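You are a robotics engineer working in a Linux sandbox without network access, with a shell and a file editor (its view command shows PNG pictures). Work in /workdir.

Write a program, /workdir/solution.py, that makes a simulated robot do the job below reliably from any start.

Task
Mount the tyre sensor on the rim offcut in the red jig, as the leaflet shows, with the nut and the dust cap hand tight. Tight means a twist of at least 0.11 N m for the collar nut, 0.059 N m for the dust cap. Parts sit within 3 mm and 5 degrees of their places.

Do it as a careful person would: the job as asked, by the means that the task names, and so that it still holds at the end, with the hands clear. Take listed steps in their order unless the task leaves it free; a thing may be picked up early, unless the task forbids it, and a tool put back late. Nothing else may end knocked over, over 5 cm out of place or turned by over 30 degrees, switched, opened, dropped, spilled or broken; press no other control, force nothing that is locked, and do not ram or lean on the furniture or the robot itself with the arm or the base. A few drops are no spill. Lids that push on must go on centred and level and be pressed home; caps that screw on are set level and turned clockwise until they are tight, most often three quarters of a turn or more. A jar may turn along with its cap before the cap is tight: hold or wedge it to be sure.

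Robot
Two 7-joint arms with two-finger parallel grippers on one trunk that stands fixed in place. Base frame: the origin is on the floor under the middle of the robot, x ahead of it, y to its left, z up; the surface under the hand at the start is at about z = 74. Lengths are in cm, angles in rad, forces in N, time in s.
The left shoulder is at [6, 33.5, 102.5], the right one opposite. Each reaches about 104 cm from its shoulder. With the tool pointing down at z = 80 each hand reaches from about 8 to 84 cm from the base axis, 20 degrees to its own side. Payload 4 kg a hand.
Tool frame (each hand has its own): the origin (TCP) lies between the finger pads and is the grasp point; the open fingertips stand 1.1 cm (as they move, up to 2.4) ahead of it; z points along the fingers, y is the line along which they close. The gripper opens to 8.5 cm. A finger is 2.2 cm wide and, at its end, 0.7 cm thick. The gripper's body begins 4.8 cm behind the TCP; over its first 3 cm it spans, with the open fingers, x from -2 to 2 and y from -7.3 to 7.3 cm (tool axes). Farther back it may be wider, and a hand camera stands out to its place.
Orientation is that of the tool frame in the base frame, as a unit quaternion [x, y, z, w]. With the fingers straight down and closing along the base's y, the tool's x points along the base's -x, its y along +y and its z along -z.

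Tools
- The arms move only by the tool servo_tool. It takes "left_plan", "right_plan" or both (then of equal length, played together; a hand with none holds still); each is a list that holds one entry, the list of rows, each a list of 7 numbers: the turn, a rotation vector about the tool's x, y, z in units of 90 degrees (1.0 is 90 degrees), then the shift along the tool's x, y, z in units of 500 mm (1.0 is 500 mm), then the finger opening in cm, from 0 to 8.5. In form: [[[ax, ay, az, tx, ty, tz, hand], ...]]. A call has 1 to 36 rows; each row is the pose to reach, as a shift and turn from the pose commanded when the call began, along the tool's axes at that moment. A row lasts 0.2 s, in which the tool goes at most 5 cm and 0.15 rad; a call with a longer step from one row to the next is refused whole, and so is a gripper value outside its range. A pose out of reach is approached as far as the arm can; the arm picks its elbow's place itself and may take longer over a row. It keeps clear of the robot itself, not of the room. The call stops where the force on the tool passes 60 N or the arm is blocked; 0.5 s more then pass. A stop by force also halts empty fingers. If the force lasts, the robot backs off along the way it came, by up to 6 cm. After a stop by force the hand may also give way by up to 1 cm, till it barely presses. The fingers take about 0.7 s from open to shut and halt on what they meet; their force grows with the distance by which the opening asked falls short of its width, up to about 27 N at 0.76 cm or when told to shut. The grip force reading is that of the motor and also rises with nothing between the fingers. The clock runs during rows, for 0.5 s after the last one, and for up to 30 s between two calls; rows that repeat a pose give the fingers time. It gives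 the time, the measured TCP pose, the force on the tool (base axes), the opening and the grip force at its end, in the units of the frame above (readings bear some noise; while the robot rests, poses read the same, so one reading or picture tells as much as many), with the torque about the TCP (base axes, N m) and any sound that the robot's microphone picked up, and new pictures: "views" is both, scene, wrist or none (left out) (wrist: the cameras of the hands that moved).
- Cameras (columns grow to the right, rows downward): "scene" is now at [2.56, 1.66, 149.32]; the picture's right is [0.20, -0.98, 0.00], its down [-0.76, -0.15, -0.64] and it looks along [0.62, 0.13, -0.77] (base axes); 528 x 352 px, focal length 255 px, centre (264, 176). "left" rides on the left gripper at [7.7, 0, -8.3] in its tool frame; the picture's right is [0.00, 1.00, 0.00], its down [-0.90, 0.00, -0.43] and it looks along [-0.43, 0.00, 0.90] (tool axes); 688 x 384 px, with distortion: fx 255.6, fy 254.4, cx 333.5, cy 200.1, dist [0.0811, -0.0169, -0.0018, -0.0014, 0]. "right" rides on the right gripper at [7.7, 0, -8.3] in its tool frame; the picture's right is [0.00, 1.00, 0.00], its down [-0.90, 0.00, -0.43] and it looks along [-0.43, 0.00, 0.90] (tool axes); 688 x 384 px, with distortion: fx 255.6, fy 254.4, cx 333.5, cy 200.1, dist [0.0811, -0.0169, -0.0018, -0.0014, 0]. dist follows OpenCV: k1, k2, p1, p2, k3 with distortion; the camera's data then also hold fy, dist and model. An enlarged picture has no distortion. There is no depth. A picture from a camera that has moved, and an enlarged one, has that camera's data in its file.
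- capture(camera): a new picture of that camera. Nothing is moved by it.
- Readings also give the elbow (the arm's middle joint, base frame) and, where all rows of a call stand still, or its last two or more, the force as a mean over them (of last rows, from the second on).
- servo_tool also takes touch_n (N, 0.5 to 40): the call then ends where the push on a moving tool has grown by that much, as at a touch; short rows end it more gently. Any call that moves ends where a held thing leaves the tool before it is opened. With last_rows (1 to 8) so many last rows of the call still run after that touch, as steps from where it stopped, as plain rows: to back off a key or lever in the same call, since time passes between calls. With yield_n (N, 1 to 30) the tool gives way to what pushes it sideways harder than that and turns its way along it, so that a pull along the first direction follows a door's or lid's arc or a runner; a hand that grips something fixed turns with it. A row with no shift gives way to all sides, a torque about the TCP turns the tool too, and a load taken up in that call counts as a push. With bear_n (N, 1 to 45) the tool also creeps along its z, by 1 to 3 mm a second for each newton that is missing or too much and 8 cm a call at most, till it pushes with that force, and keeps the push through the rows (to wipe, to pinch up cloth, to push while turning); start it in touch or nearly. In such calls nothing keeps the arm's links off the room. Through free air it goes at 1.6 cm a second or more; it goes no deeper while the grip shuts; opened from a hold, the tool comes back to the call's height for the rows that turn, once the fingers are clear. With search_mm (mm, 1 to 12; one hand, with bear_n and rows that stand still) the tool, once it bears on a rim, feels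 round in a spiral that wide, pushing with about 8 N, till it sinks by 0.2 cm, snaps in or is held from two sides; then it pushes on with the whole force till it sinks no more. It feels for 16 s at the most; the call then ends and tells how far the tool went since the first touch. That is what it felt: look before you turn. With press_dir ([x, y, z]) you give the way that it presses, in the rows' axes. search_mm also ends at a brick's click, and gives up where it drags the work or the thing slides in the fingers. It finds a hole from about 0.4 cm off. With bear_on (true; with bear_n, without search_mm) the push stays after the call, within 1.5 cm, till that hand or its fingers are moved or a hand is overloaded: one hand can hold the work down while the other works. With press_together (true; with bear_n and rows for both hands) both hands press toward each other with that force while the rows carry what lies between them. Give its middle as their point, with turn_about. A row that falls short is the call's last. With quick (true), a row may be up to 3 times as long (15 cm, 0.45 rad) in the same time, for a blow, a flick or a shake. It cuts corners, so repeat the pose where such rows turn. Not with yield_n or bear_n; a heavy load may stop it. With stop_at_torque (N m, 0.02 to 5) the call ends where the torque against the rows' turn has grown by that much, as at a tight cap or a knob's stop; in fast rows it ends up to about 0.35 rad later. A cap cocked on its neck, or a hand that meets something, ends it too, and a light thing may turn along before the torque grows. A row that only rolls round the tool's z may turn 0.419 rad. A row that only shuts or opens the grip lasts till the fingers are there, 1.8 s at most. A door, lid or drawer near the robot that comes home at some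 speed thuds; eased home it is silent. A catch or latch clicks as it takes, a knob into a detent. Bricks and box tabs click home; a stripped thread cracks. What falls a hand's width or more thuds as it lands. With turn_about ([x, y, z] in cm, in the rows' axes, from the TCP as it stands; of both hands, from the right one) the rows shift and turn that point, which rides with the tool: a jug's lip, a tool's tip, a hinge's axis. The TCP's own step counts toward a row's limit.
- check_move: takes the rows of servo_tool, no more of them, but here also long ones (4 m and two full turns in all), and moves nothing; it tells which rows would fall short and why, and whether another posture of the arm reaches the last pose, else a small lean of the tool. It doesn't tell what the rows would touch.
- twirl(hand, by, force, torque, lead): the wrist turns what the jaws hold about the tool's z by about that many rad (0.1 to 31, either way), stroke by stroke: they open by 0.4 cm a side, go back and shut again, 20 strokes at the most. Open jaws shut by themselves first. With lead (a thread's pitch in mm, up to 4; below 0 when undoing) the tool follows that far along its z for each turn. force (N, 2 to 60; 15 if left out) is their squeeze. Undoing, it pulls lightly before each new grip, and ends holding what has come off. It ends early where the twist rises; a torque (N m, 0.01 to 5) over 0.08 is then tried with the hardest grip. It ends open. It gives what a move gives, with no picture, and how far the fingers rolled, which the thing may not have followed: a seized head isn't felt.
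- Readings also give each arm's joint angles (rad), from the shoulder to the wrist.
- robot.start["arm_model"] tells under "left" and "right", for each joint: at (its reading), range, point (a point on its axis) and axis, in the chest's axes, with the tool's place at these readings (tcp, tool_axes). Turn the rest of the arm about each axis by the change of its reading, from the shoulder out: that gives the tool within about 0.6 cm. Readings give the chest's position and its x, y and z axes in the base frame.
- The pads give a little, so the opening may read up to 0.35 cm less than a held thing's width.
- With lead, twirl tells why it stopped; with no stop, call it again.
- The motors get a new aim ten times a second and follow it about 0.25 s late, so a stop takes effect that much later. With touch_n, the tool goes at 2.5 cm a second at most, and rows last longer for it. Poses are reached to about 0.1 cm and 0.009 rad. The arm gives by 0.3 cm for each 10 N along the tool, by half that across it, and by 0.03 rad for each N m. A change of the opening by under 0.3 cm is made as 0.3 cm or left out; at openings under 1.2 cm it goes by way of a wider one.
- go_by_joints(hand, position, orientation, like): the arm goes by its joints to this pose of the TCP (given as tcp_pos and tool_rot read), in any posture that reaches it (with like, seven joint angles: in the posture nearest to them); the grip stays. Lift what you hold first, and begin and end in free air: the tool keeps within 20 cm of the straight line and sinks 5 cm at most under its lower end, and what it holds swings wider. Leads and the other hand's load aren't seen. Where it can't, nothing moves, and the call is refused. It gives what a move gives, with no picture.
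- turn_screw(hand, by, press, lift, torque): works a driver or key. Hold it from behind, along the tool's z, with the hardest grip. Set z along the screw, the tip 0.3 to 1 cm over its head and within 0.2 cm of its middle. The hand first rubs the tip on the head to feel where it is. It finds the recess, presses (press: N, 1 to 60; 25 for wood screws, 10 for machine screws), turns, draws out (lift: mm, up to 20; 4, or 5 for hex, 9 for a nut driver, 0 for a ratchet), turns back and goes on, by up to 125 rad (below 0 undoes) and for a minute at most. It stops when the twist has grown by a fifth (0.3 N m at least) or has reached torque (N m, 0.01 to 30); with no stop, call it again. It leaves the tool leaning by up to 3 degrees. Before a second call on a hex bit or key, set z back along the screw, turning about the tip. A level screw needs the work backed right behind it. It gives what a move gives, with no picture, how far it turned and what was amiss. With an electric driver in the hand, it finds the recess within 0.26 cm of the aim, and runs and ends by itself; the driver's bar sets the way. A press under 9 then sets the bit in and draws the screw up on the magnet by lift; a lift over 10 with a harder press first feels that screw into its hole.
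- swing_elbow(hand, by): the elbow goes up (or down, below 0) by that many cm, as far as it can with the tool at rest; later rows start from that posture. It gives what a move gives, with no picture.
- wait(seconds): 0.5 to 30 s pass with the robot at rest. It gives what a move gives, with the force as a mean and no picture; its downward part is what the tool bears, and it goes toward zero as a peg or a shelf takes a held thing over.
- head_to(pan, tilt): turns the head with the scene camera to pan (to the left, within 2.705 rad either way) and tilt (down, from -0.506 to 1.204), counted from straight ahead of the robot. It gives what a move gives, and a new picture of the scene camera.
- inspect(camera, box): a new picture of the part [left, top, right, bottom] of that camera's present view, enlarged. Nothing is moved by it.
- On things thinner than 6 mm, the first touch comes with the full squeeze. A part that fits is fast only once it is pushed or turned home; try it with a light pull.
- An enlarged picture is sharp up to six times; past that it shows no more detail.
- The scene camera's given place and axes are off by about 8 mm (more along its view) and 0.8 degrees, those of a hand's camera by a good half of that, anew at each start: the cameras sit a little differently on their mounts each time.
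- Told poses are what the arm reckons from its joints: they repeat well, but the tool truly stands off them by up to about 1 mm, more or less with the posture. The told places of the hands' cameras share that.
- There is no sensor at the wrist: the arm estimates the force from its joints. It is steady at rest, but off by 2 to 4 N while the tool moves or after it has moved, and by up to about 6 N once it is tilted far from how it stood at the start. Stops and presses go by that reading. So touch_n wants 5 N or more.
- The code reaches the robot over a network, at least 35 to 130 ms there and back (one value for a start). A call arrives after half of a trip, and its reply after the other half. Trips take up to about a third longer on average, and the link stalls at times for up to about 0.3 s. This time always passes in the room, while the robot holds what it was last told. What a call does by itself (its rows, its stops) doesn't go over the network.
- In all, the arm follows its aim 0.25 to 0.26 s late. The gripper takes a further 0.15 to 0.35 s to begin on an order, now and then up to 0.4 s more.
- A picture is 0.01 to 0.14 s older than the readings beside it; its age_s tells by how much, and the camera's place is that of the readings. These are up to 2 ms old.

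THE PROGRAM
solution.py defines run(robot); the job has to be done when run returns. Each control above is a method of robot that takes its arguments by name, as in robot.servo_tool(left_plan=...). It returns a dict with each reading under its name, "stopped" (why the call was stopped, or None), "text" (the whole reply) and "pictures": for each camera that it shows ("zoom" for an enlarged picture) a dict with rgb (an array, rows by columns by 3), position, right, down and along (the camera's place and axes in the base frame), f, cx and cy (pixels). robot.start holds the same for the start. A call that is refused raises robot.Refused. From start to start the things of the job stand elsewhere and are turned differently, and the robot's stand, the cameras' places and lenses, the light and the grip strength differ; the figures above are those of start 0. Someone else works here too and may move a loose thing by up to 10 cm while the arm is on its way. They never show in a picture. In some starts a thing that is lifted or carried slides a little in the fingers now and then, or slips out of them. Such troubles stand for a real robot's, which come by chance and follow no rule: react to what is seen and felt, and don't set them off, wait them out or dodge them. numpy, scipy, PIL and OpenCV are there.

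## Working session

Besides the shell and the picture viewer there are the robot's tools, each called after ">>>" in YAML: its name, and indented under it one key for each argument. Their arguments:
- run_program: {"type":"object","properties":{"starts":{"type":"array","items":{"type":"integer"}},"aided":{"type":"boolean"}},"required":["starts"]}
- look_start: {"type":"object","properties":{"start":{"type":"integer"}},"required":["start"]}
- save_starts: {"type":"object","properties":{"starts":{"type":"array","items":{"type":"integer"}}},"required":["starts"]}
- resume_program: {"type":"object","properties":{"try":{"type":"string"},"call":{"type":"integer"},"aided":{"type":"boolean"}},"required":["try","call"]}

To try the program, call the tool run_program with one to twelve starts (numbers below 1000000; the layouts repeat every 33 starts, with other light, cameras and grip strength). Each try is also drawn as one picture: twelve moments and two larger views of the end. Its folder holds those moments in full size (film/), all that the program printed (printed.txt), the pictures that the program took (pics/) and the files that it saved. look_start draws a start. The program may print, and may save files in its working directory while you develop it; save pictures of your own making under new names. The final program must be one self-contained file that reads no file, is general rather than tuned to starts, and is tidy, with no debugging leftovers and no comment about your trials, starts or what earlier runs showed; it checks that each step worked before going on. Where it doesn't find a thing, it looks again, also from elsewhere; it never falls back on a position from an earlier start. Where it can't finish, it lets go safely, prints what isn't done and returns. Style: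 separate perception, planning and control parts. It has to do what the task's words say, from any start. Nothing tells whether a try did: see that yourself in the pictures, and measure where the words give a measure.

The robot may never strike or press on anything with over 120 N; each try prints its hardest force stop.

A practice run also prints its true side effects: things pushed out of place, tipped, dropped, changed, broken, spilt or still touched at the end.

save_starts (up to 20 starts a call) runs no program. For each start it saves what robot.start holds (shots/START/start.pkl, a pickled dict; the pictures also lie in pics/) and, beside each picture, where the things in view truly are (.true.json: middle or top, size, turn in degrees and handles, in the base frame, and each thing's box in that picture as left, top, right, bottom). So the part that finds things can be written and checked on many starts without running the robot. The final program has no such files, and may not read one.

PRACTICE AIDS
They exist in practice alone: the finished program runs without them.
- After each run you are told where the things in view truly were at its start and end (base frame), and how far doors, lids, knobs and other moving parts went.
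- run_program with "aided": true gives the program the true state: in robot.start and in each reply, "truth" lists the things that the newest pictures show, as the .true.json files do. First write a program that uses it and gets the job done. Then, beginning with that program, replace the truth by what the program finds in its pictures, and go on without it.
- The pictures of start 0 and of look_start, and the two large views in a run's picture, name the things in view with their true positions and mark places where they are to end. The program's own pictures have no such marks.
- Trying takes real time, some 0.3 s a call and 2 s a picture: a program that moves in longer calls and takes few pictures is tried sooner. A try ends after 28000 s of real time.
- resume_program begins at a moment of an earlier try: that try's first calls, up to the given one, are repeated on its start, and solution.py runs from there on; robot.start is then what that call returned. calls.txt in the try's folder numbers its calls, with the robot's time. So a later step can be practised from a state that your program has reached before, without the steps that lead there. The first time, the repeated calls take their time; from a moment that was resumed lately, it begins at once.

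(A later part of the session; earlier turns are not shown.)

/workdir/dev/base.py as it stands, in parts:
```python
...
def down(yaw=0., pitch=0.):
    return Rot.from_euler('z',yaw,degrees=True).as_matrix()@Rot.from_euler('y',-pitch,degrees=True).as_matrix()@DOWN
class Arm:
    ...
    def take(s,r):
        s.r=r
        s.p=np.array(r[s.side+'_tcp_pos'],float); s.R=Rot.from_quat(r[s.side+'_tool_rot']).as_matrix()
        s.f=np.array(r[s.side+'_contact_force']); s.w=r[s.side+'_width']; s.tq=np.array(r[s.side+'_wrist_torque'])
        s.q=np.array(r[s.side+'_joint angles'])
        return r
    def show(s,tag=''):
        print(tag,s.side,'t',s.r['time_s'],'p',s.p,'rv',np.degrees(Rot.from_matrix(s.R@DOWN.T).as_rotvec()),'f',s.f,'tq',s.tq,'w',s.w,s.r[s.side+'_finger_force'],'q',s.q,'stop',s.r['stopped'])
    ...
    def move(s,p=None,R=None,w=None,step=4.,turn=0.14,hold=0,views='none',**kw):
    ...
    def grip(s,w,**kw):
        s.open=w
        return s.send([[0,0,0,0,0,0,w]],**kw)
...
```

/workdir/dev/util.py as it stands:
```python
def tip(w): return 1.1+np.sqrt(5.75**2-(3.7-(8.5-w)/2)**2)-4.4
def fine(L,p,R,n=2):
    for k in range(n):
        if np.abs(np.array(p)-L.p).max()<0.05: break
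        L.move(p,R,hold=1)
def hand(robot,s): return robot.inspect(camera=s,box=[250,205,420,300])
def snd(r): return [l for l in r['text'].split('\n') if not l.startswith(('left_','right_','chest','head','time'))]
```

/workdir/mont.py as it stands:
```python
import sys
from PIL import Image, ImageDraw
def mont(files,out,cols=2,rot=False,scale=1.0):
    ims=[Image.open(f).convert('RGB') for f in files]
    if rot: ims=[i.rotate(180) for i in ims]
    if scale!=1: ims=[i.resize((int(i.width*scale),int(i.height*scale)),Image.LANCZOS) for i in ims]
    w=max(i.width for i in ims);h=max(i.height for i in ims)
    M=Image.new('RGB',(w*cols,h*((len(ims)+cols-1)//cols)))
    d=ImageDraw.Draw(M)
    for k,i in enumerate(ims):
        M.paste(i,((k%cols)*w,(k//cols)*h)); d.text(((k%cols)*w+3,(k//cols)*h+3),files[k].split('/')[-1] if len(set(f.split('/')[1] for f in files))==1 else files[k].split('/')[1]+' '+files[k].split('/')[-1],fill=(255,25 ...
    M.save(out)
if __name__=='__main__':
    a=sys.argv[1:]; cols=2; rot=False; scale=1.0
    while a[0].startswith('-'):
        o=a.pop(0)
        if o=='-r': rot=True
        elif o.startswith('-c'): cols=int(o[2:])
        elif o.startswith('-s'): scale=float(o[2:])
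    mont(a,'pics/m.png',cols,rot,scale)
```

>>> resume_program:
  try: "007_start6"
  call: 88

```text
start 6: the program ran to its end; ended at 228 s after 83 calls; force stops 0; side effects: rim nut is still touched; picture: runs/009_start6/film.png
truly, at the start (base frame, cm): valve jig middle [60.5, 11.6, 78.3], turned 61.0 degrees; upright tyre sensor middle [60.0, 29.0, 78.7], turned -90.0 degrees; sealing grommet middle [68.0, -7.0, 76.3], turned -90.0 degrees; wheel rim offcut middle [70.9, 31.0, 76.9], turned -90.0 degrees; collar nut middle [59.5, -4.1, 76.0], turned 151.0 degrees; dust cap middle [48.0, -7.4, 75.9], turned 63.0 degrees; blue parts board middle [63.0, 9.0, 75.1], turned -90.0 degrees
truly, at the end (base frame, cm): valve jig middle [60.5, 11.6, 78.3], turned 61.0 degrees; upright tyre sensor middle [60.5, 11.6, 80.5], turned -119.0 degrees; sealing grommet middle [51.9, -0.1, 75.5], turned -88.0 degrees; wheel rim offcut middle [60.1, 11.9, 81.4], turned 61.0 degrees; collar nut middle [60.5, 11.6, 82.4], turned -178.0 degrees; dust cap middle [48.0, -7.4, 75.9], turned 63.0 degrees; blue parts board middle [63.0, 9.0, 75.1], turned -90.0 degrees; valve mount leaflet middle [89.8, 9.0, 87.3], turned -90.0 degrees
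] tq [-0.41 -0.14  0.05] w 5.55 37.3 q [ 0.672  0.902  0.592  1.312 -0.517  1.079 -1.077] stop None
[]
z5.1 left t 199.7 p [60.03 11.87 82.14] rv [  -0.138   -0.277 -119.33 ] f [-0.4  0.9  2.4] tq [-0.25 -0.1   0.12] w 5.55 37.9 q [ 0.667  0.902  0.586  1.314 -0.52   1.077 -1.07 ] stop None
[]
z4.9 left t 200.7 p [60.03 11.87 82.13] rv [  -0.138   -0.138 -119.33 ] f [-3.8  0.8 10.7] tq [-0.24  0.08  0.13] w 5.55 37.5 q [ 0.665  0.904  0.585  1.311 -0.52   1.079 -1.072] stop None
[]
nut down left t 213.2 p [59.45 -4.02 78.22] rv [  0.417   0.    121.078] f [-1.8  0.6  0.6] tq [-0.07 -0.13  0.05] w 3.03 0.1 q [ 0.649  1.068  0.117  0.951 -0.115  1.134  0.485] stop None
grip left t 214.5 p [59.45 -4.01 78.2 ] rv [  0.556   0.    121.078] f [-1.9  0.5  0.5] tq [-0.04 -0.15  0.07] w 1.41 38.4 q [ 0.649  1.068  0.119  0.951 -0.115  1.134  0.485] stop None
over left t 219.5 p [60.43 11.69 87.46] rv [ -0.156   0.    150.816] f [ 0.5 -0.2  1.5] tq [-0.01  0.2   0.03] w 1.41 37.6 q [ 0.489  0.798  0.232  1.227 -0.182  1.136  0.262] stop None
z6.6 left t 221.3 p [60.31 11.67 86.51] rv [  0.      0.    151.288] f [-0.6  0.3  0.6] tq [-0.08  0.08  0.07] w 1.41 37.4 q [ 0.49   0.808  0.232  1.241 -0.185  1.114  0.255] stop None
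[]
z6.1 left t 222.6 p [60.39 11.66 86.18] rv [  0.312   0.    150.927] f [-1.3  0.3  0.2] tq [-0.09 -0.08  0.02] w 1.41 38.0 q [ 0.485  0.815  0.227  1.236 -0.185  1.114  0.264] stop None
[]
z5.6 left t 223.8 p [60.46 11.7  85.61] rv [  0.312   0.    150.927] f [-1.1  0.9  0.2] tq [-0.13 -0.01 -0.03] w 1.41 38.1 q [ 0.483  0.824  0.225  1.241 -0.187  1.101  0.265] stop None
[]
z5.1 left t 225.1 p [60.34 11.69 85.16] rv [ -0.312  -0.156 150.927] f [-1.   0.7  0.8] tq [-0.16  0.06  0.  ] w 1.41 38.1 q [ 0.489  0.82   0.227  1.264 -0.185  1.075  0.262] stop None
[]
z4.6 left t 226.3 p [60.4  11.73 84.57] rv [ -0.312  -0.156 150.927] f [-1.6  1.3  0.8] tq [-0.3   0.03  0.13] w 1.41 38.0 q [ 0.501  0.831  0.25   1.267 -0.208  1.066  0.279] stop None
[]
z4.1 left t 227.9 p [60.39 11.71 84.56] rv [  0.468   0.    150.926] f [-1.8  1.2  1. ] tq [-0.22 -0.01  0.13] w 1.41 37.4 q [ 0.496  0.836  0.246  1.253 -0.208  1.08   0.279] stop stopped in row 3 (left hand): the force on the tool changed by as much as was asked; the commanded pose now lies on the row's line, as far along as the tool got
["stopped in row 3 (left hand): the force on the tool changed by as much as was asked; the commanded pose now lies on the row's line, as far along as the tool got"]
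```

```bash
cd /workdir; head -28 runs/009_start6/printed.txt | cut -c1-130 | grep -v '^\[\]';  python3 mont.py -r -c3 -s0.6 $(ls runs/009_start6/pics/*zoom.png | tail -8)
```

```text
down left t 124.5 p [51.83  0.07 77.9 ] rv [ 0.576  0.    20.281] f [-1.1 -0.3 -0.5] tq [ 0.04 -0.06  0.02] w 3.03 0.1 q [ 0.496  
1.25 1.29 1.5 127.0
    1.29 0.9
1.2 1.2 1.4 130.8
    1.2 1.2
1.1 1.11 0.8 134.8
    1.11 0.7
1.0 1.05 1.4 139.0
    1.08 1.6
0.9 0.93 1.2 142.9
    0.93 1.3
0.8 0.6 13.2 147.3
    0.6 13.7
0.7 0.72 3.7 151.4
    0.72 4.6
grip left t 155.6 p [51.84  0.09 77.87] rv [ 0.23  -0.115 20.282] f [-1.7  1.2  1.4] tq [-0.2  -0.13 -0.04] w 1.17 0.8 q [ 0.494  
over left t 162.9 p [60.39 11.64 87.16] rv [ 0.     0.481 61.181] f [-0.9 -0.5  0.5] tq [ 0.05 -0.15  0.  ] w 1.11 0.2 q [ 0.316  
z6.6 left t 164.6 p [60.39 11.78 86.22] rv [-0.24  0.   60.67] f [-1.1 -1.3  1.6] tq [ 0.1  -0.12  0.  ] w 1.11 0.1 q [ 0.316  0.8
z5.6 left t 166.0 p [60.36 11.68 85.28] rv [ 0.24  -0.24  61.181] f [-0.5  0.1  2.1] tq [-0.11  0.    0.04] w 1.11 0.0 q [ 0.325  
z4.6 left t 167.5 p [60.39 11.69 84.27] rv [ 0.24  -0.24  61.181] f [0.  0.3 1.7] tq [-0.1   0.08  0.04] w 1.11 0.1 q [ 0.325  0.8
z3.6 left t 169.0 p [60.35 11.68 83.24] rv [-0.12   0.361 60.925] f [-0.2 -0.9  0.6] tq [ 0.11  0.11 -0.01] w 1.11 0.0 q [ 0.328  
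z3.1 left t 170.1 p [60.43 11.69 82.72] rv [-0.24   0.    60.925] f [ 0.2 -0.6  0.6] tq [-0.03  0.2   0.04] w 1.11 0.1 q [ 0.332  
z2.8 left t 170.9 p [60.34 11.67 82.59] rv [ 0.24  -0.361 60.925] f [ 0.2 -0.9  0.2] tq [ 0.07  0.18 -0.05] w 1.11 0.1 q [ 0.339  
```

View /workdir/pics/m.png

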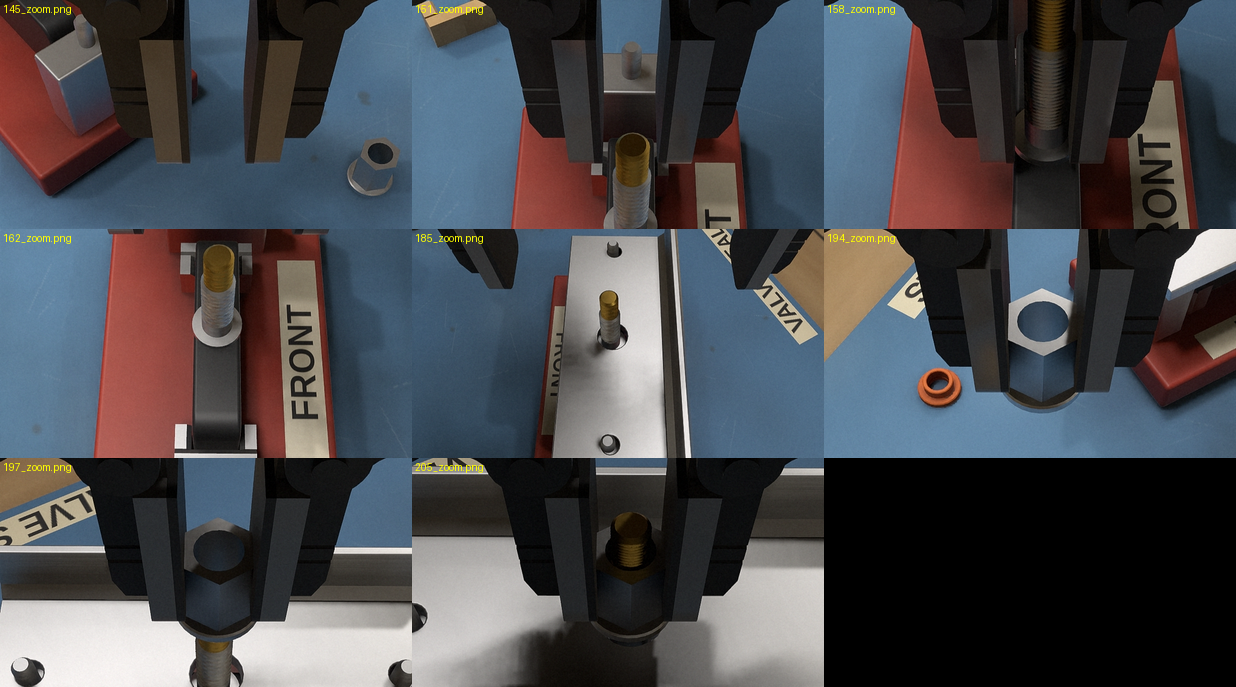

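```bash
cd /workdir; tail -1 runs/009_start6/calls.txt; cat > dev/e7.py <<'EOF'
def run(robot):
    L=Arm(robot,'left'); L.open=3.0
    if robot.start['time_s']>200:
        L.show('start')
        for k in range(4):
            r=L.take(robot.twirl(hand='left',by=12.5,lead=1.0,torque=0.13)); L.show('twirl'); print(snd(r))
            L.open=L.w; hand(robot,'left')
        return
    G=np.array([51.866,0.079,75.07]); R=down(20)
    L.move(G+[0,0,12],R)
    for zt,w in ((.33,1.2),(.33,1.1),(.33,1.0),(.33,0.9),(.05,1.75),(.05,1.6)):
        g=zt+tip(1.3)
        L.move(G+[0,0,g+1],R,step=2,w=2.6); L.move(G+[0,0,g],R,step=.5,hold=2); fine(L,G+[0,0,g],R)
        L.grip(w); L.show('grip %.2f'%w); hand(robot,'left')
        r=L.move(G+[0,0,g+.6],R,step=.2,hold=2); L.show('  up'); print(snd(r)[1:]); hand(robot,'left')
        r=L.move(G+[0,0,g+.03],R,step=.2,hold=2); L.grip(2.6)
EOF
cat dev/base.py dev/util.py dev/e7.py > solution.py
```

```text
171 228.1 s inspect
```

>>> resume_program:
  try: "007_start6"
  call: 88

```text
start 6: the program ran to its end; ended at 176 s after 50 calls; force stops 0; side effects: none; picture: runs/010_start6/film.png
truly, at the start (base frame, cm): valve jig middle [60.5, 11.6, 78.3], turned 61.0 degrees; upright tyre sensor middle [60.0, 29.0, 78.7], turned -90.0 degrees; sealing grommet middle [68.0, -7.0, 76.3], turned -90.0 degrees; wheel rim offcut middle [70.9, 31.0, 76.9], turned -90.0 degrees; collar nut middle [59.5, -4.1, 76.0], turned 151.0 degrees; dust cap middle [48.0, -7.4, 75.9], turned 63.0 degrees; blue parts board middle [63.0, 9.0, 75.1], turned -90.0 degrees
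truly, at the end (base frame, cm): valve jig middle [60.5, 11.6, 78.3], turned 61.0 degrees; upright tyre sensor middle [60.5, 11.6, 80.5], turned -119.0 degrees; sealing grommet middle [51.9, -0.1, 75.5], turned -88.0 degrees; wheel rim offcut middle [70.9, 31.0, 76.9], turned -90.0 degrees; collar nut middle [59.5, -4.1, 76.0], turned 151.0 degrees; dust cap middle [48.0, -7.4, 75.9], turned 63.0 degrees; blue parts board middle [63.0, 9.0, 75.1], turned -90.0 degrees; valve mount leaflet middle [89.8, 9.0, 87.3], turned -90.0 degrees
grip 1.20 left t 125.2 p [51.9   0.09 77.89] rv [-0.115 -0.23  20.036] f [-0.9  0.3  1.2] tq [-0.16 -0.01 -0.07] w 1.29 1.3 q [ 0.49   0.901 -0.239  1.389  0.248  0.876  1.991] stop None
  up left t 126.9 p [51.86  0.11 78.39] rv [-0.115  0.345 20.036] f [-0.5 -0.2  0.3] tq [-0.03  0.1  -0.03] w 1.29 1.6 q [ 0.485  0.897 -0.246  1.381  0.241  0.895  1.998] stop None
[]
grip 1.10 left t 133.8 p [51.85  0.05 77.86] rv [ 0.23   0.    19.584] f [-0.6  0.5  1.6] tq [-0.29  0.07  0.01] w 1.11 1.2 q [ 0.489  0.906 -0.246  1.381  0.251  0.888  1.995] stop None
  up left t 135.6 p [51.86  0.01 78.4 ] rv [ 0.345  0.115 20.149] f [-2.  -0.5  0.1] tq [-0.01 -0.16 -0.11] w 1.05 0.0 q [ 0.49   0.899 -0.246  1.375  0.248  0.902  1.988] stop None
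[]
grip 1.00 left t 143.7 p [51.9   0.03 77.9 ] rv [-0.115  0.23  20.149] f [0.1 0.1 2.2] tq [-0.13  0.05 -0.05] w 0.99 2.1 q [ 0.501  0.901 -0.218  1.384  0.216  0.881  2.012] stop None
  up left t 145.6 p [51.87  0.07 78.36] rv [ 0.345 -0.345 20.149] f [-1.3 -0.4  0.3] tq [-0.08 -0.08 -0.02] w 0.93 0.0 q [ 0.511  0.892 -0.211  1.382  0.223  0.892  2.004] stop None
[]
grip 0.90 left t 153.0 p [51.91  0.07 77.9 ] rv [ 0.346  0.    20.169] f [-1.  -0.2  2.8] tq [ 0.03 -0.12 -0.07] w 0.87 1.4 q [ 0.503  0.902 -0.218  1.379  0.223  0.888  2.007] stop None
  up left t 154.8 p [51.83  0.11 78.4 ] rv [-0.23   0.    20.149] f [-0.9 -0.6  0.8] tq [ 0.05 -0.05 -0.15] w 0.84 0.1 q [ 0.496  0.89  -0.225  1.388  0.22   0.887  2.011] stop None
[]
grip 1.75 left t 161.5 p [51.89  0.07 77.64] rv [-0.23   0.115 20.036] f [-2.1  0.8  1.2] tq [-0.07 -0.11 -0.08] w 1.77 0.2 q [ 0.496  0.904 -0.225  1.389  0.227  0.873  2.007] stop None
  up left t 163.4 p [51.9   0.11 78.2 ] rv [ 0.115  0.115 19.81 ] f [-1.1 -1.5 -0.7] tq [ 0.16 -0.07 -0.02] w 1.77 0.1 q [ 0.497  0.897 -0.227  1.382  0.229  0.89   2.011] stop None
[]
grip 1.60 left t 171.5 p [51.86  0.02 77.62] rv [ 0.115  0.115 19.81 ] f [-0.1 -1.1  2. ] tq [0.06 0.13 0.  ] w 1.56 0.2 q [ 0.497  0.906 -0.229  1.384  0.234  0.88   2.005] stop None
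  up left t 173.3 p [51.95  0.12 78.06] rv [ 0.23   0.115 20.282] f [-0.8 -0.5  0. ] tq [ 0.07  0.01 -0.08] w 1.56 0.1 q [ 0.496  0.901 -0.229  1.379  0.23   0.892  2.   ] stop None
[]
```

>>> resume_program:
  try: "009_start6"
  call: 170

```text
start 6: the program ran to its end; ended at 414 s after 8 calls; force stops 0; side effects: none; picture: runs/011_start6/film.png
truly, at the start (base frame, cm): valve jig middle [60.5, 11.6, 78.3], turned 61.0 degrees; upright tyre sensor middle [60.0, 29.0, 78.7], turned -90.0 degrees; sealing grommet middle [68.0, -7.0, 76.3], turned -90.0 degrees; wheel rim offcut middle [70.9, 31.0, 76.9], turned -90.0 degrees; collar nut middle [59.5, -4.1, 76.0], turned 151.0 degrees; dust cap middle [48.0, -7.4, 75.9], turned 63.0 degrees; blue parts board middle [63.0, 9.0, 75.1], turned -90.0 degrees
truly, at the end (base frame, cm): valve jig middle [60.5, 11.6, 78.3], turned 61.0 degrees; upright tyre sensor middle [60.5, 11.6, 80.5], turned -119.0 degrees; sealing grommet middle [51.9, -0.1, 75.5], turned -88.0 degrees; wheel rim offcut middle [60.1, 11.9, 81.4], turned 61.0 degrees; collar nut middle [60.5, 11.6, 81.8], turned -177.0 degrees; dust cap middle [48.0, -7.4, 75.9], turned 63.0 degrees; blue parts board middle [63.0, 9.0, 75.1], turned -90.0 degrees; valve mount leaflet middle [89.8, 9.0, 87.3], turned -90.0 degrees
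start left t 227.9 p [60.39 11.68 84.58] rv [  0.468   0.    150.926] f [-1.8  1.2  1. ] tq [-0.22 -0.01  0.13] w 1.41 38.0 q [ 0.496  0.836  0.246  1.253 -0.208  1.08   0.279] stop stopped in row 3 (left hand): the force on the tool changed by as much as was asked; the commanded pose now lies on the row's line, as far along as the tool got
twirl left t 276.8 p [60.43 11.81 84.32] rv [ -0.347  -0.347 -25.182] f [-1.3 -0.4  0.5] tq [ 0.02 -0.1  -0.04] w 2.19 0.0 q [ 0.021  0.955 -0.737  1.248  0.635  1.162  2.798] stop None
['fingers rolled: 12.497', 'strokes: 5']
twirl left t 334.6 p [60.35 11.75 84.36] rv [ -1.038  -0.461 -21.675] f [-2.1 -0.1 -0.5] tq [ 0.04 -0.18  0.03] w 2.19 0.1 q [ 0.002  0.962 -0.771  1.253  0.654  1.164  2.724] stop None
['fingers rolled: 12.497', 'strokes: 5']
twirl left t 392.2 p [60.37 11.72 84.4 ] rv [ -0.92    0.23  -17.945] f [-1.  -1.  -0.6] tq [ 0.17  0.05 -0.05] w 2.19 0.0 q [ 0.007  0.967 -0.766  1.236  0.646  1.182  2.672] stop None
['fingers rolled: 12.497', 'strokes: 5']
twirl left t 413.3 p [60.46 11.7  84.35] rv [  0.468   1.092 151.174] f [-1.4  0.1 -1.1] tq [-0.09 -0.12 -0.08] w 2.19 0.0 q [ 0.33   0.838 -0.065  1.248  0.038  1.061  0.11 ] stop the twist at the wrist rose to the torque asked for
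['fingers rolled: 0.035', 'strokes: 2', 'stopped: the twist at the wrist rose to the torque asked for']
```

```bash
cd /workdir; rm pics/m.png; python3 - <<'EOF'
import glob,cv2,numpy as np
A=sorted(glob.glob('runs/010_start6/pics/*zoom.png'))[-12:]; B=sorted(glob.glob('runs/011_start6/pics/*zoom.png'))[-4:]
ims=[(255*(cv2.imread(f)[::-1,::-1][60:360,170:520]/255.)**.7).astype(np.uint8) for f in A+B]
cv2.imwrite('pics/m.png',np.vstack([np.hstack(ims[k:k+4]) for k in range(0,16,4)]))
EOF
```

```text
(no output)
```

View /workdir/pics/m.png

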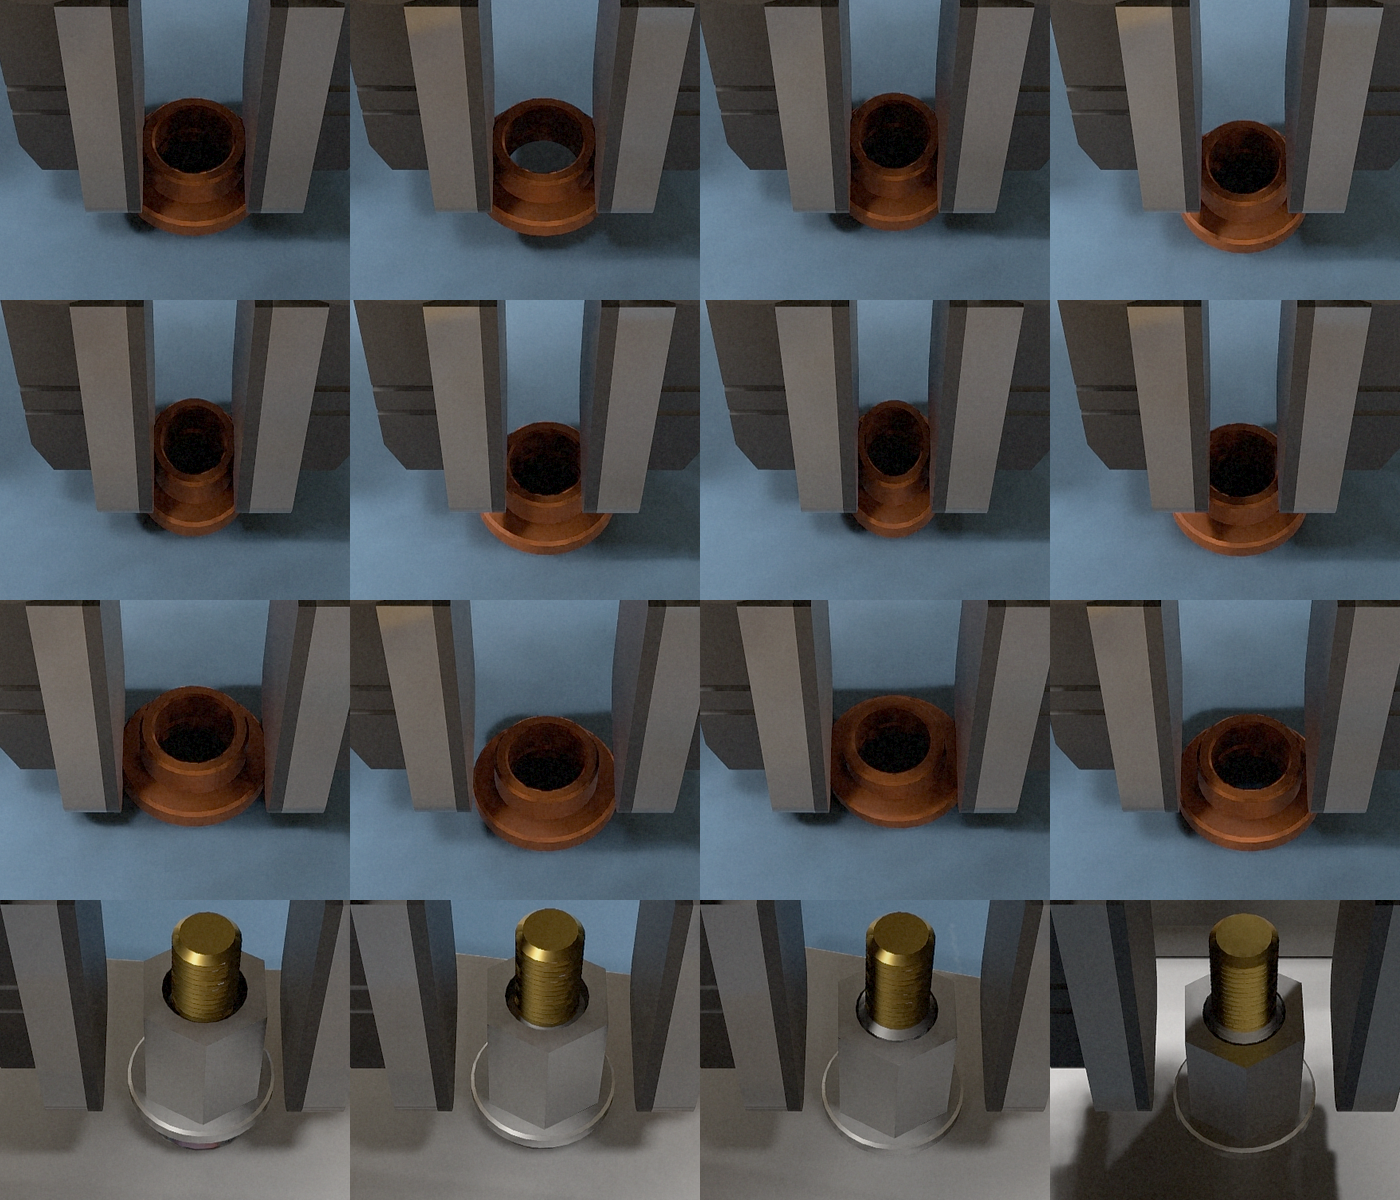

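```bash
cd /workdir; cat > dev/e8.py <<'EOF'
def run(robot):
    L=Arm(robot,'left'); L.open=2.6
    G=np.array([51.866,0.079,75.07]); R=down(20)
    L.move(G+[0,0,12],R)
    st=lambda:'%.2f/%.1f'%(L.w,L.r['left_finger_force'])
    for zt,ws in ((.33,(1.2,)),(.33,(1.2,.8)),(.33,(1.55,1.2)),(.33,(1.55,1.2,.8)),(.33,(1.5,1.15)),(.33,(1.5,1.15,.8)),(.33,(1.45,1.1)),(.33,(1.4,1.0)),(.33,(1.25,)),(.33,(1.25,.9)),(.45,(1.2,)),(.45,(1.15,)),(.45,(1.1,)),(.45,(1.0,)),(.45,(.8,)),(.05,(1.85,)),(.05,(1.8,)),(.05,(1.8,1.4)),(.05,(1.4,)),(.05,(1.2,)),(.05,(1.0,))):
        g=zt+tip(1.3)
        L.move(G+[0,0,g+1],R,step=2,w=2.6); L.move(G+[0,0,g],R,step=.5,hold=2); fine(L,G+[0,0,g],R)
        o='%.2f (%.2f) '%(zt,L.p[2]-G[2]-tip(1.3))
        for w in ws: L.grip(w); o+=' ask %.2f -> '%w+st()
        r=L.move(G+[0,0,g+.8],R,step=.2,hold=2); o+='  up '+st()
        z=robot.inspect(camera='left',box=[276,225,391,289])
        r=L.move(G+[0,0,g+.03],R,step=.2,hold=2); L.grip(2.6)
        print(o)
EOF
cat dev/base.py dev/util.py dev/e8.py > solution.py
```

```text
(no output)
```

>>> resume_program:
  try: "007_start6"
  call: 88

```text
start 6: the program ran to its end; ended at 338 s after 172 calls; force stops 0; side effects: none; picture: runs/012_start6/film.png
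truly, at the start (base frame, cm): valve jig middle [60.5, 11.6, 78.3], turned 61.0 degrees; upright tyre sensor middle [60.0, 29.0, 78.7], turned -90.0 degrees; sealing grommet middle [68.0, -7.0, 76.3], turned -90.0 degrees; wheel rim offcut middle [70.9, 31.0, 76.9], turned -90.0 degrees; collar nut middle [59.5, -4.1, 76.0], turned 151.0 degrees; dust cap middle [48.0, -7.4, 75.9], turned 63.0 degrees; blue parts board middle [63.0, 9.0, 75.1], turned -90.0 degrees
truly, at the end (base frame, cm): valve jig middle [60.5, 11.6, 78.3], turned 61.0 degrees; upright tyre sensor middle [60.5, 11.6, 80.5], turned -119.0 degrees; sealing grommet middle [51.7, 0.0, 75.5], turned -88.0 degrees; wheel rim offcut middle [70.9, 31.0, 76.9], turned -90.0 degrees; collar nut middle [59.5, -4.1, 76.0], turned 151.0 degrees; dust cap middle [48.0, -7.4, 75.9], turned 63.0 degrees; blue parts board middle [63.0, 9.0, 75.1], turned -90.0 degrees; valve mount leaflet middle [89.8, 9.0, 87.3], turned -90.0 degrees
0.33 (0.40)  ask 1.20 -> 1.23/0.7  up 1.29/1.5
0.33 (0.35)  ask 1.20 -> 1.20/0.9 ask 0.80 -> 0.84/2.4  up 0.84/1.9
0.33 (0.33)  ask 1.55 -> 1.53/0.0 ask 1.20 -> 1.23/1.3  up 1.23/0.6
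0.33 (0.29)  ask 1.55 -> 1.56/0.1 ask 1.20 -> 1.20/1.9 ask 0.80 -> 0.81/1.5  up 0.81/2.3
0.33 (0.34)  ask 1.50 -> 1.53/0.1 ask 1.15 -> 1.20/2.2  up 1.11/0.1
0.33 (0.31)  ask 1.50 -> 1.53/0.0 ask 1.15 -> 1.20/1.7 ask 0.80 -> 0.81/2.2  up 0.81/2.8
0.33 (0.37)  ask 1.45 -> 1.47/0.1 ask 1.10 -> 1.11/1.5  up 1.08/0.1
0.33 (0.33)  ask 1.40 -> 1.41/0.0 ask 1.00 -> 1.05/1.5  up 0.96/0.3
0.33 (0.36)  ask 1.25 -> 1.29/0.0  up 1.29/0.0
0.33 (0.30)  ask 1.25 -> 1.29/0.0 ask 0.90 -> 0.63/8.7  up 0.63/8.1
0.45 (0.45)  ask 1.20 -> 1.23/0.3  up 1.23/0.0
0.45 (0.45)  ask 1.15 -> 1.17/0.5  up 1.11/0.1
0.45 (0.46)  ask 1.10 -> 1.17/0.5  up 1.17/0.0
0.45 (0.49)  ask 1.00 -> 1.05/0.4  up 1.05/0.0
0.45 (0.44)  ask 0.80 -> 0.87/0.0  up 0.87/0.1
0.05 (0.03)  ask 1.85 -> 1.89/0.0  up 1.89/0.0
0.05 (0.03)  ask 1.80 -> 1.80/0.2  up 1.80/0.0
0.05 (0.02)  ask 1.80 -> 1.80/0.4 ask 1.40 -> 1.32/0.4  up 1.29/0.1
0.05 (0.04)  ask 1.40 -> 1.41/0.2  up 1.41/0.0
0.05 (0.00)  ask 1.20 -> 1.20/0.2  up 1.23/0.6
0.05 (0.02)  ask 1.00 -> 1.11/3.9  up 1.05/0.6
```

```bash
cd /workdir; rm pics/m.png; python3 - <<'EOF'
import glob,cv2,numpy as np
A=sorted(glob.glob('runs/012_start6/pics/*zoom.png'))[-21:]
ims=[cv2.resize((255*(cv2.imread(f)[::-1,::-1][40:380,170:520]/255.)**.7).astype(np.uint8),None,fx=.55,fy=.55,interpolation=cv2.INTER_AREA) for f in A]
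cv2.imwrite('pics/m.png',np.vstack([np.hstack(ims[k:k+7]) for k in range(0,21,7)]))
EOF
```

```text
(no output)
```

View /workdir/pics/m.png

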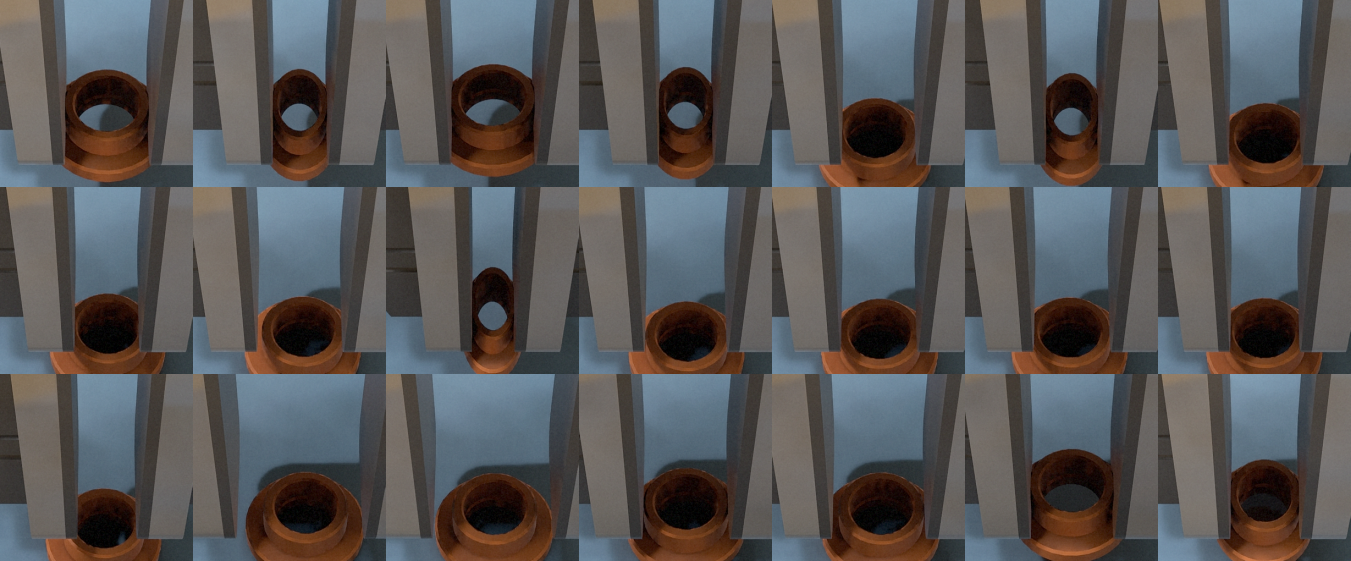

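```bash
cd /workdir; cat > dev/e9.py <<'EOF'
def run(robot):
    L=Arm(robot,'left'); L.open=3.5
    L.move([50,28,95],down(30))
    L=Arm(robot,'right'); L.open=2.6
    G=np.array([68.0,-7.0,75.87]); R=down(-20)
    L.move([55,-15,95],R); L.move(G+[0,0,8],R)
    st=lambda:'%.2f/%.1f'%(L.w,L.r['right_finger_force'])
    for zt,ws,after in ((.36,(1.5,1.15,.8),()),(.36,(.8,),()),(.36,(0,),()),(.36,(1.0,),()),(.36,(1.15,),()),(-.2,(0,),()),(-.2,(1.4,),()),(-.2,(1.7,),()),(-.5,(1.4,),()),(.36,(1.5,1.15,.8),(0,))):
        g=zt+tip(1.3)
        L.move(G+[0,0,g+1],R,step=2,w=2.6); L.move(G+[0,0,g],R,step=.5,hold=2); fine(L,G+[0,0,g],R)
        o='%.2f (%.2f) '%(zt,L.p[2]-G[2]-tip(1.3))
        for w in ws: L.grip(w); o+=' ask %.2f -> '%w+st()
        r=L.move(G+[0,0,g+1.0],R,step=.2,hold=2); o+='  up '+st()
        L.take(robot.wait(seconds=5)); o+='  wait '+st()
        for w in after: L.grip(w); o+=' ask %.2f -> '%w+st()
        z=robot.inspect(camera='right',box=[276,225,391,289])
        r=L.move(G+[0,0,g+.03],R,step=.2,hold=2,touch_n=8); L.grip(2.6)
        print(o)
EOF
cat dev/base.py dev/util.py dev/e9.py > solution.py
```

```text
(no output)
```

>>> resume_program:
  try: "005_start6"
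  call: 49

```text
start 6: the program ran to its end; ended at 229 s after 94 calls; force stops 0; side effects: none; picture: runs/013_start6/film.png
truly, at the start (base frame, cm): valve jig middle [60.5, 11.6, 78.3], turned 61.0 degrees; upright tyre sensor middle [60.0, 29.0, 78.7], turned -90.0 degrees; sealing grommet middle [68.0, -7.0, 76.3], turned -90.0 degrees; wheel rim offcut middle [70.9, 31.0, 76.9], turned -90.0 degrees; collar nut middle [59.5, -4.1, 76.0], turned 151.0 degrees; dust cap middle [48.0, -7.4, 75.9], turned 63.0 degrees; blue parts board middle [63.0, 9.0, 75.1], turned -90.0 degrees
truly, at the end (base frame, cm): valve jig middle [60.5, 11.6, 78.3], turned 61.0 degrees; upright tyre sensor middle [60.5, 11.6, 80.5], turned -119.0 degrees; sealing grommet middle [68.0, -7.0, 76.3], turned -92.0 degrees; wheel rim offcut middle [70.9, 31.0, 76.9], turned -90.0 degrees; collar nut middle [59.5, -4.1, 76.0], turned 151.0 degrees; blue parts board middle [63.0, 9.0, 75.1], turned -90.0 degrees; valve mount leaflet middle [89.8, 9.0, 87.3], turned -90.0 degrees
0.36 (0.37)  ask 1.50 -> 1.53/0.0 ask 1.15 -> 1.29/3.6 ask 0.80 -> 1.29/18.8  up 1.29/18.9  wait 1.29/18.8
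0.36 (0.38)  ask 0.80 -> 1.29/18.2  up 1.29/18.2  wait 1.29/19.0
0.36 (0.37)  ask 0.00 -> 1.29/37.6  up 1.29/37.7  wait 1.29/37.9
0.36 (0.38)  ask 1.00 -> 1.23/10.4  up 1.23/10.1  wait 1.23/10.8
0.36 (0.37)  ask 1.15 -> 1.23/3.9  up 1.23/3.9  wait 1.23/4.9
-0.20 (-0.21)  ask 0.00 -> 1.71/38.3  up 1.80/37.7  wait 1.80/37.2
-0.20 (-0.25)  ask 1.40 -> 1.71/7.9  up 1.80/15.0  wait 1.80/15.4
-0.20 (-0.23)  ask 1.70 -> 1.80/0.8  up 1.80/1.7  wait 1.80/1.2
-0.50 (-0.47)  ask 1.40 -> 1.80/15.2  up 1.80/15.0  wait 1.80/14.9
0.36 (0.32)  ask 1.50 -> 1.56/0.4 ask 1.15 -> 1.23/7.2 ask 0.80 -> 1.23/19.9  up 1.23/19.4  wait 1.23/19.7 ask 0.00 -> 1.23/37.7
```

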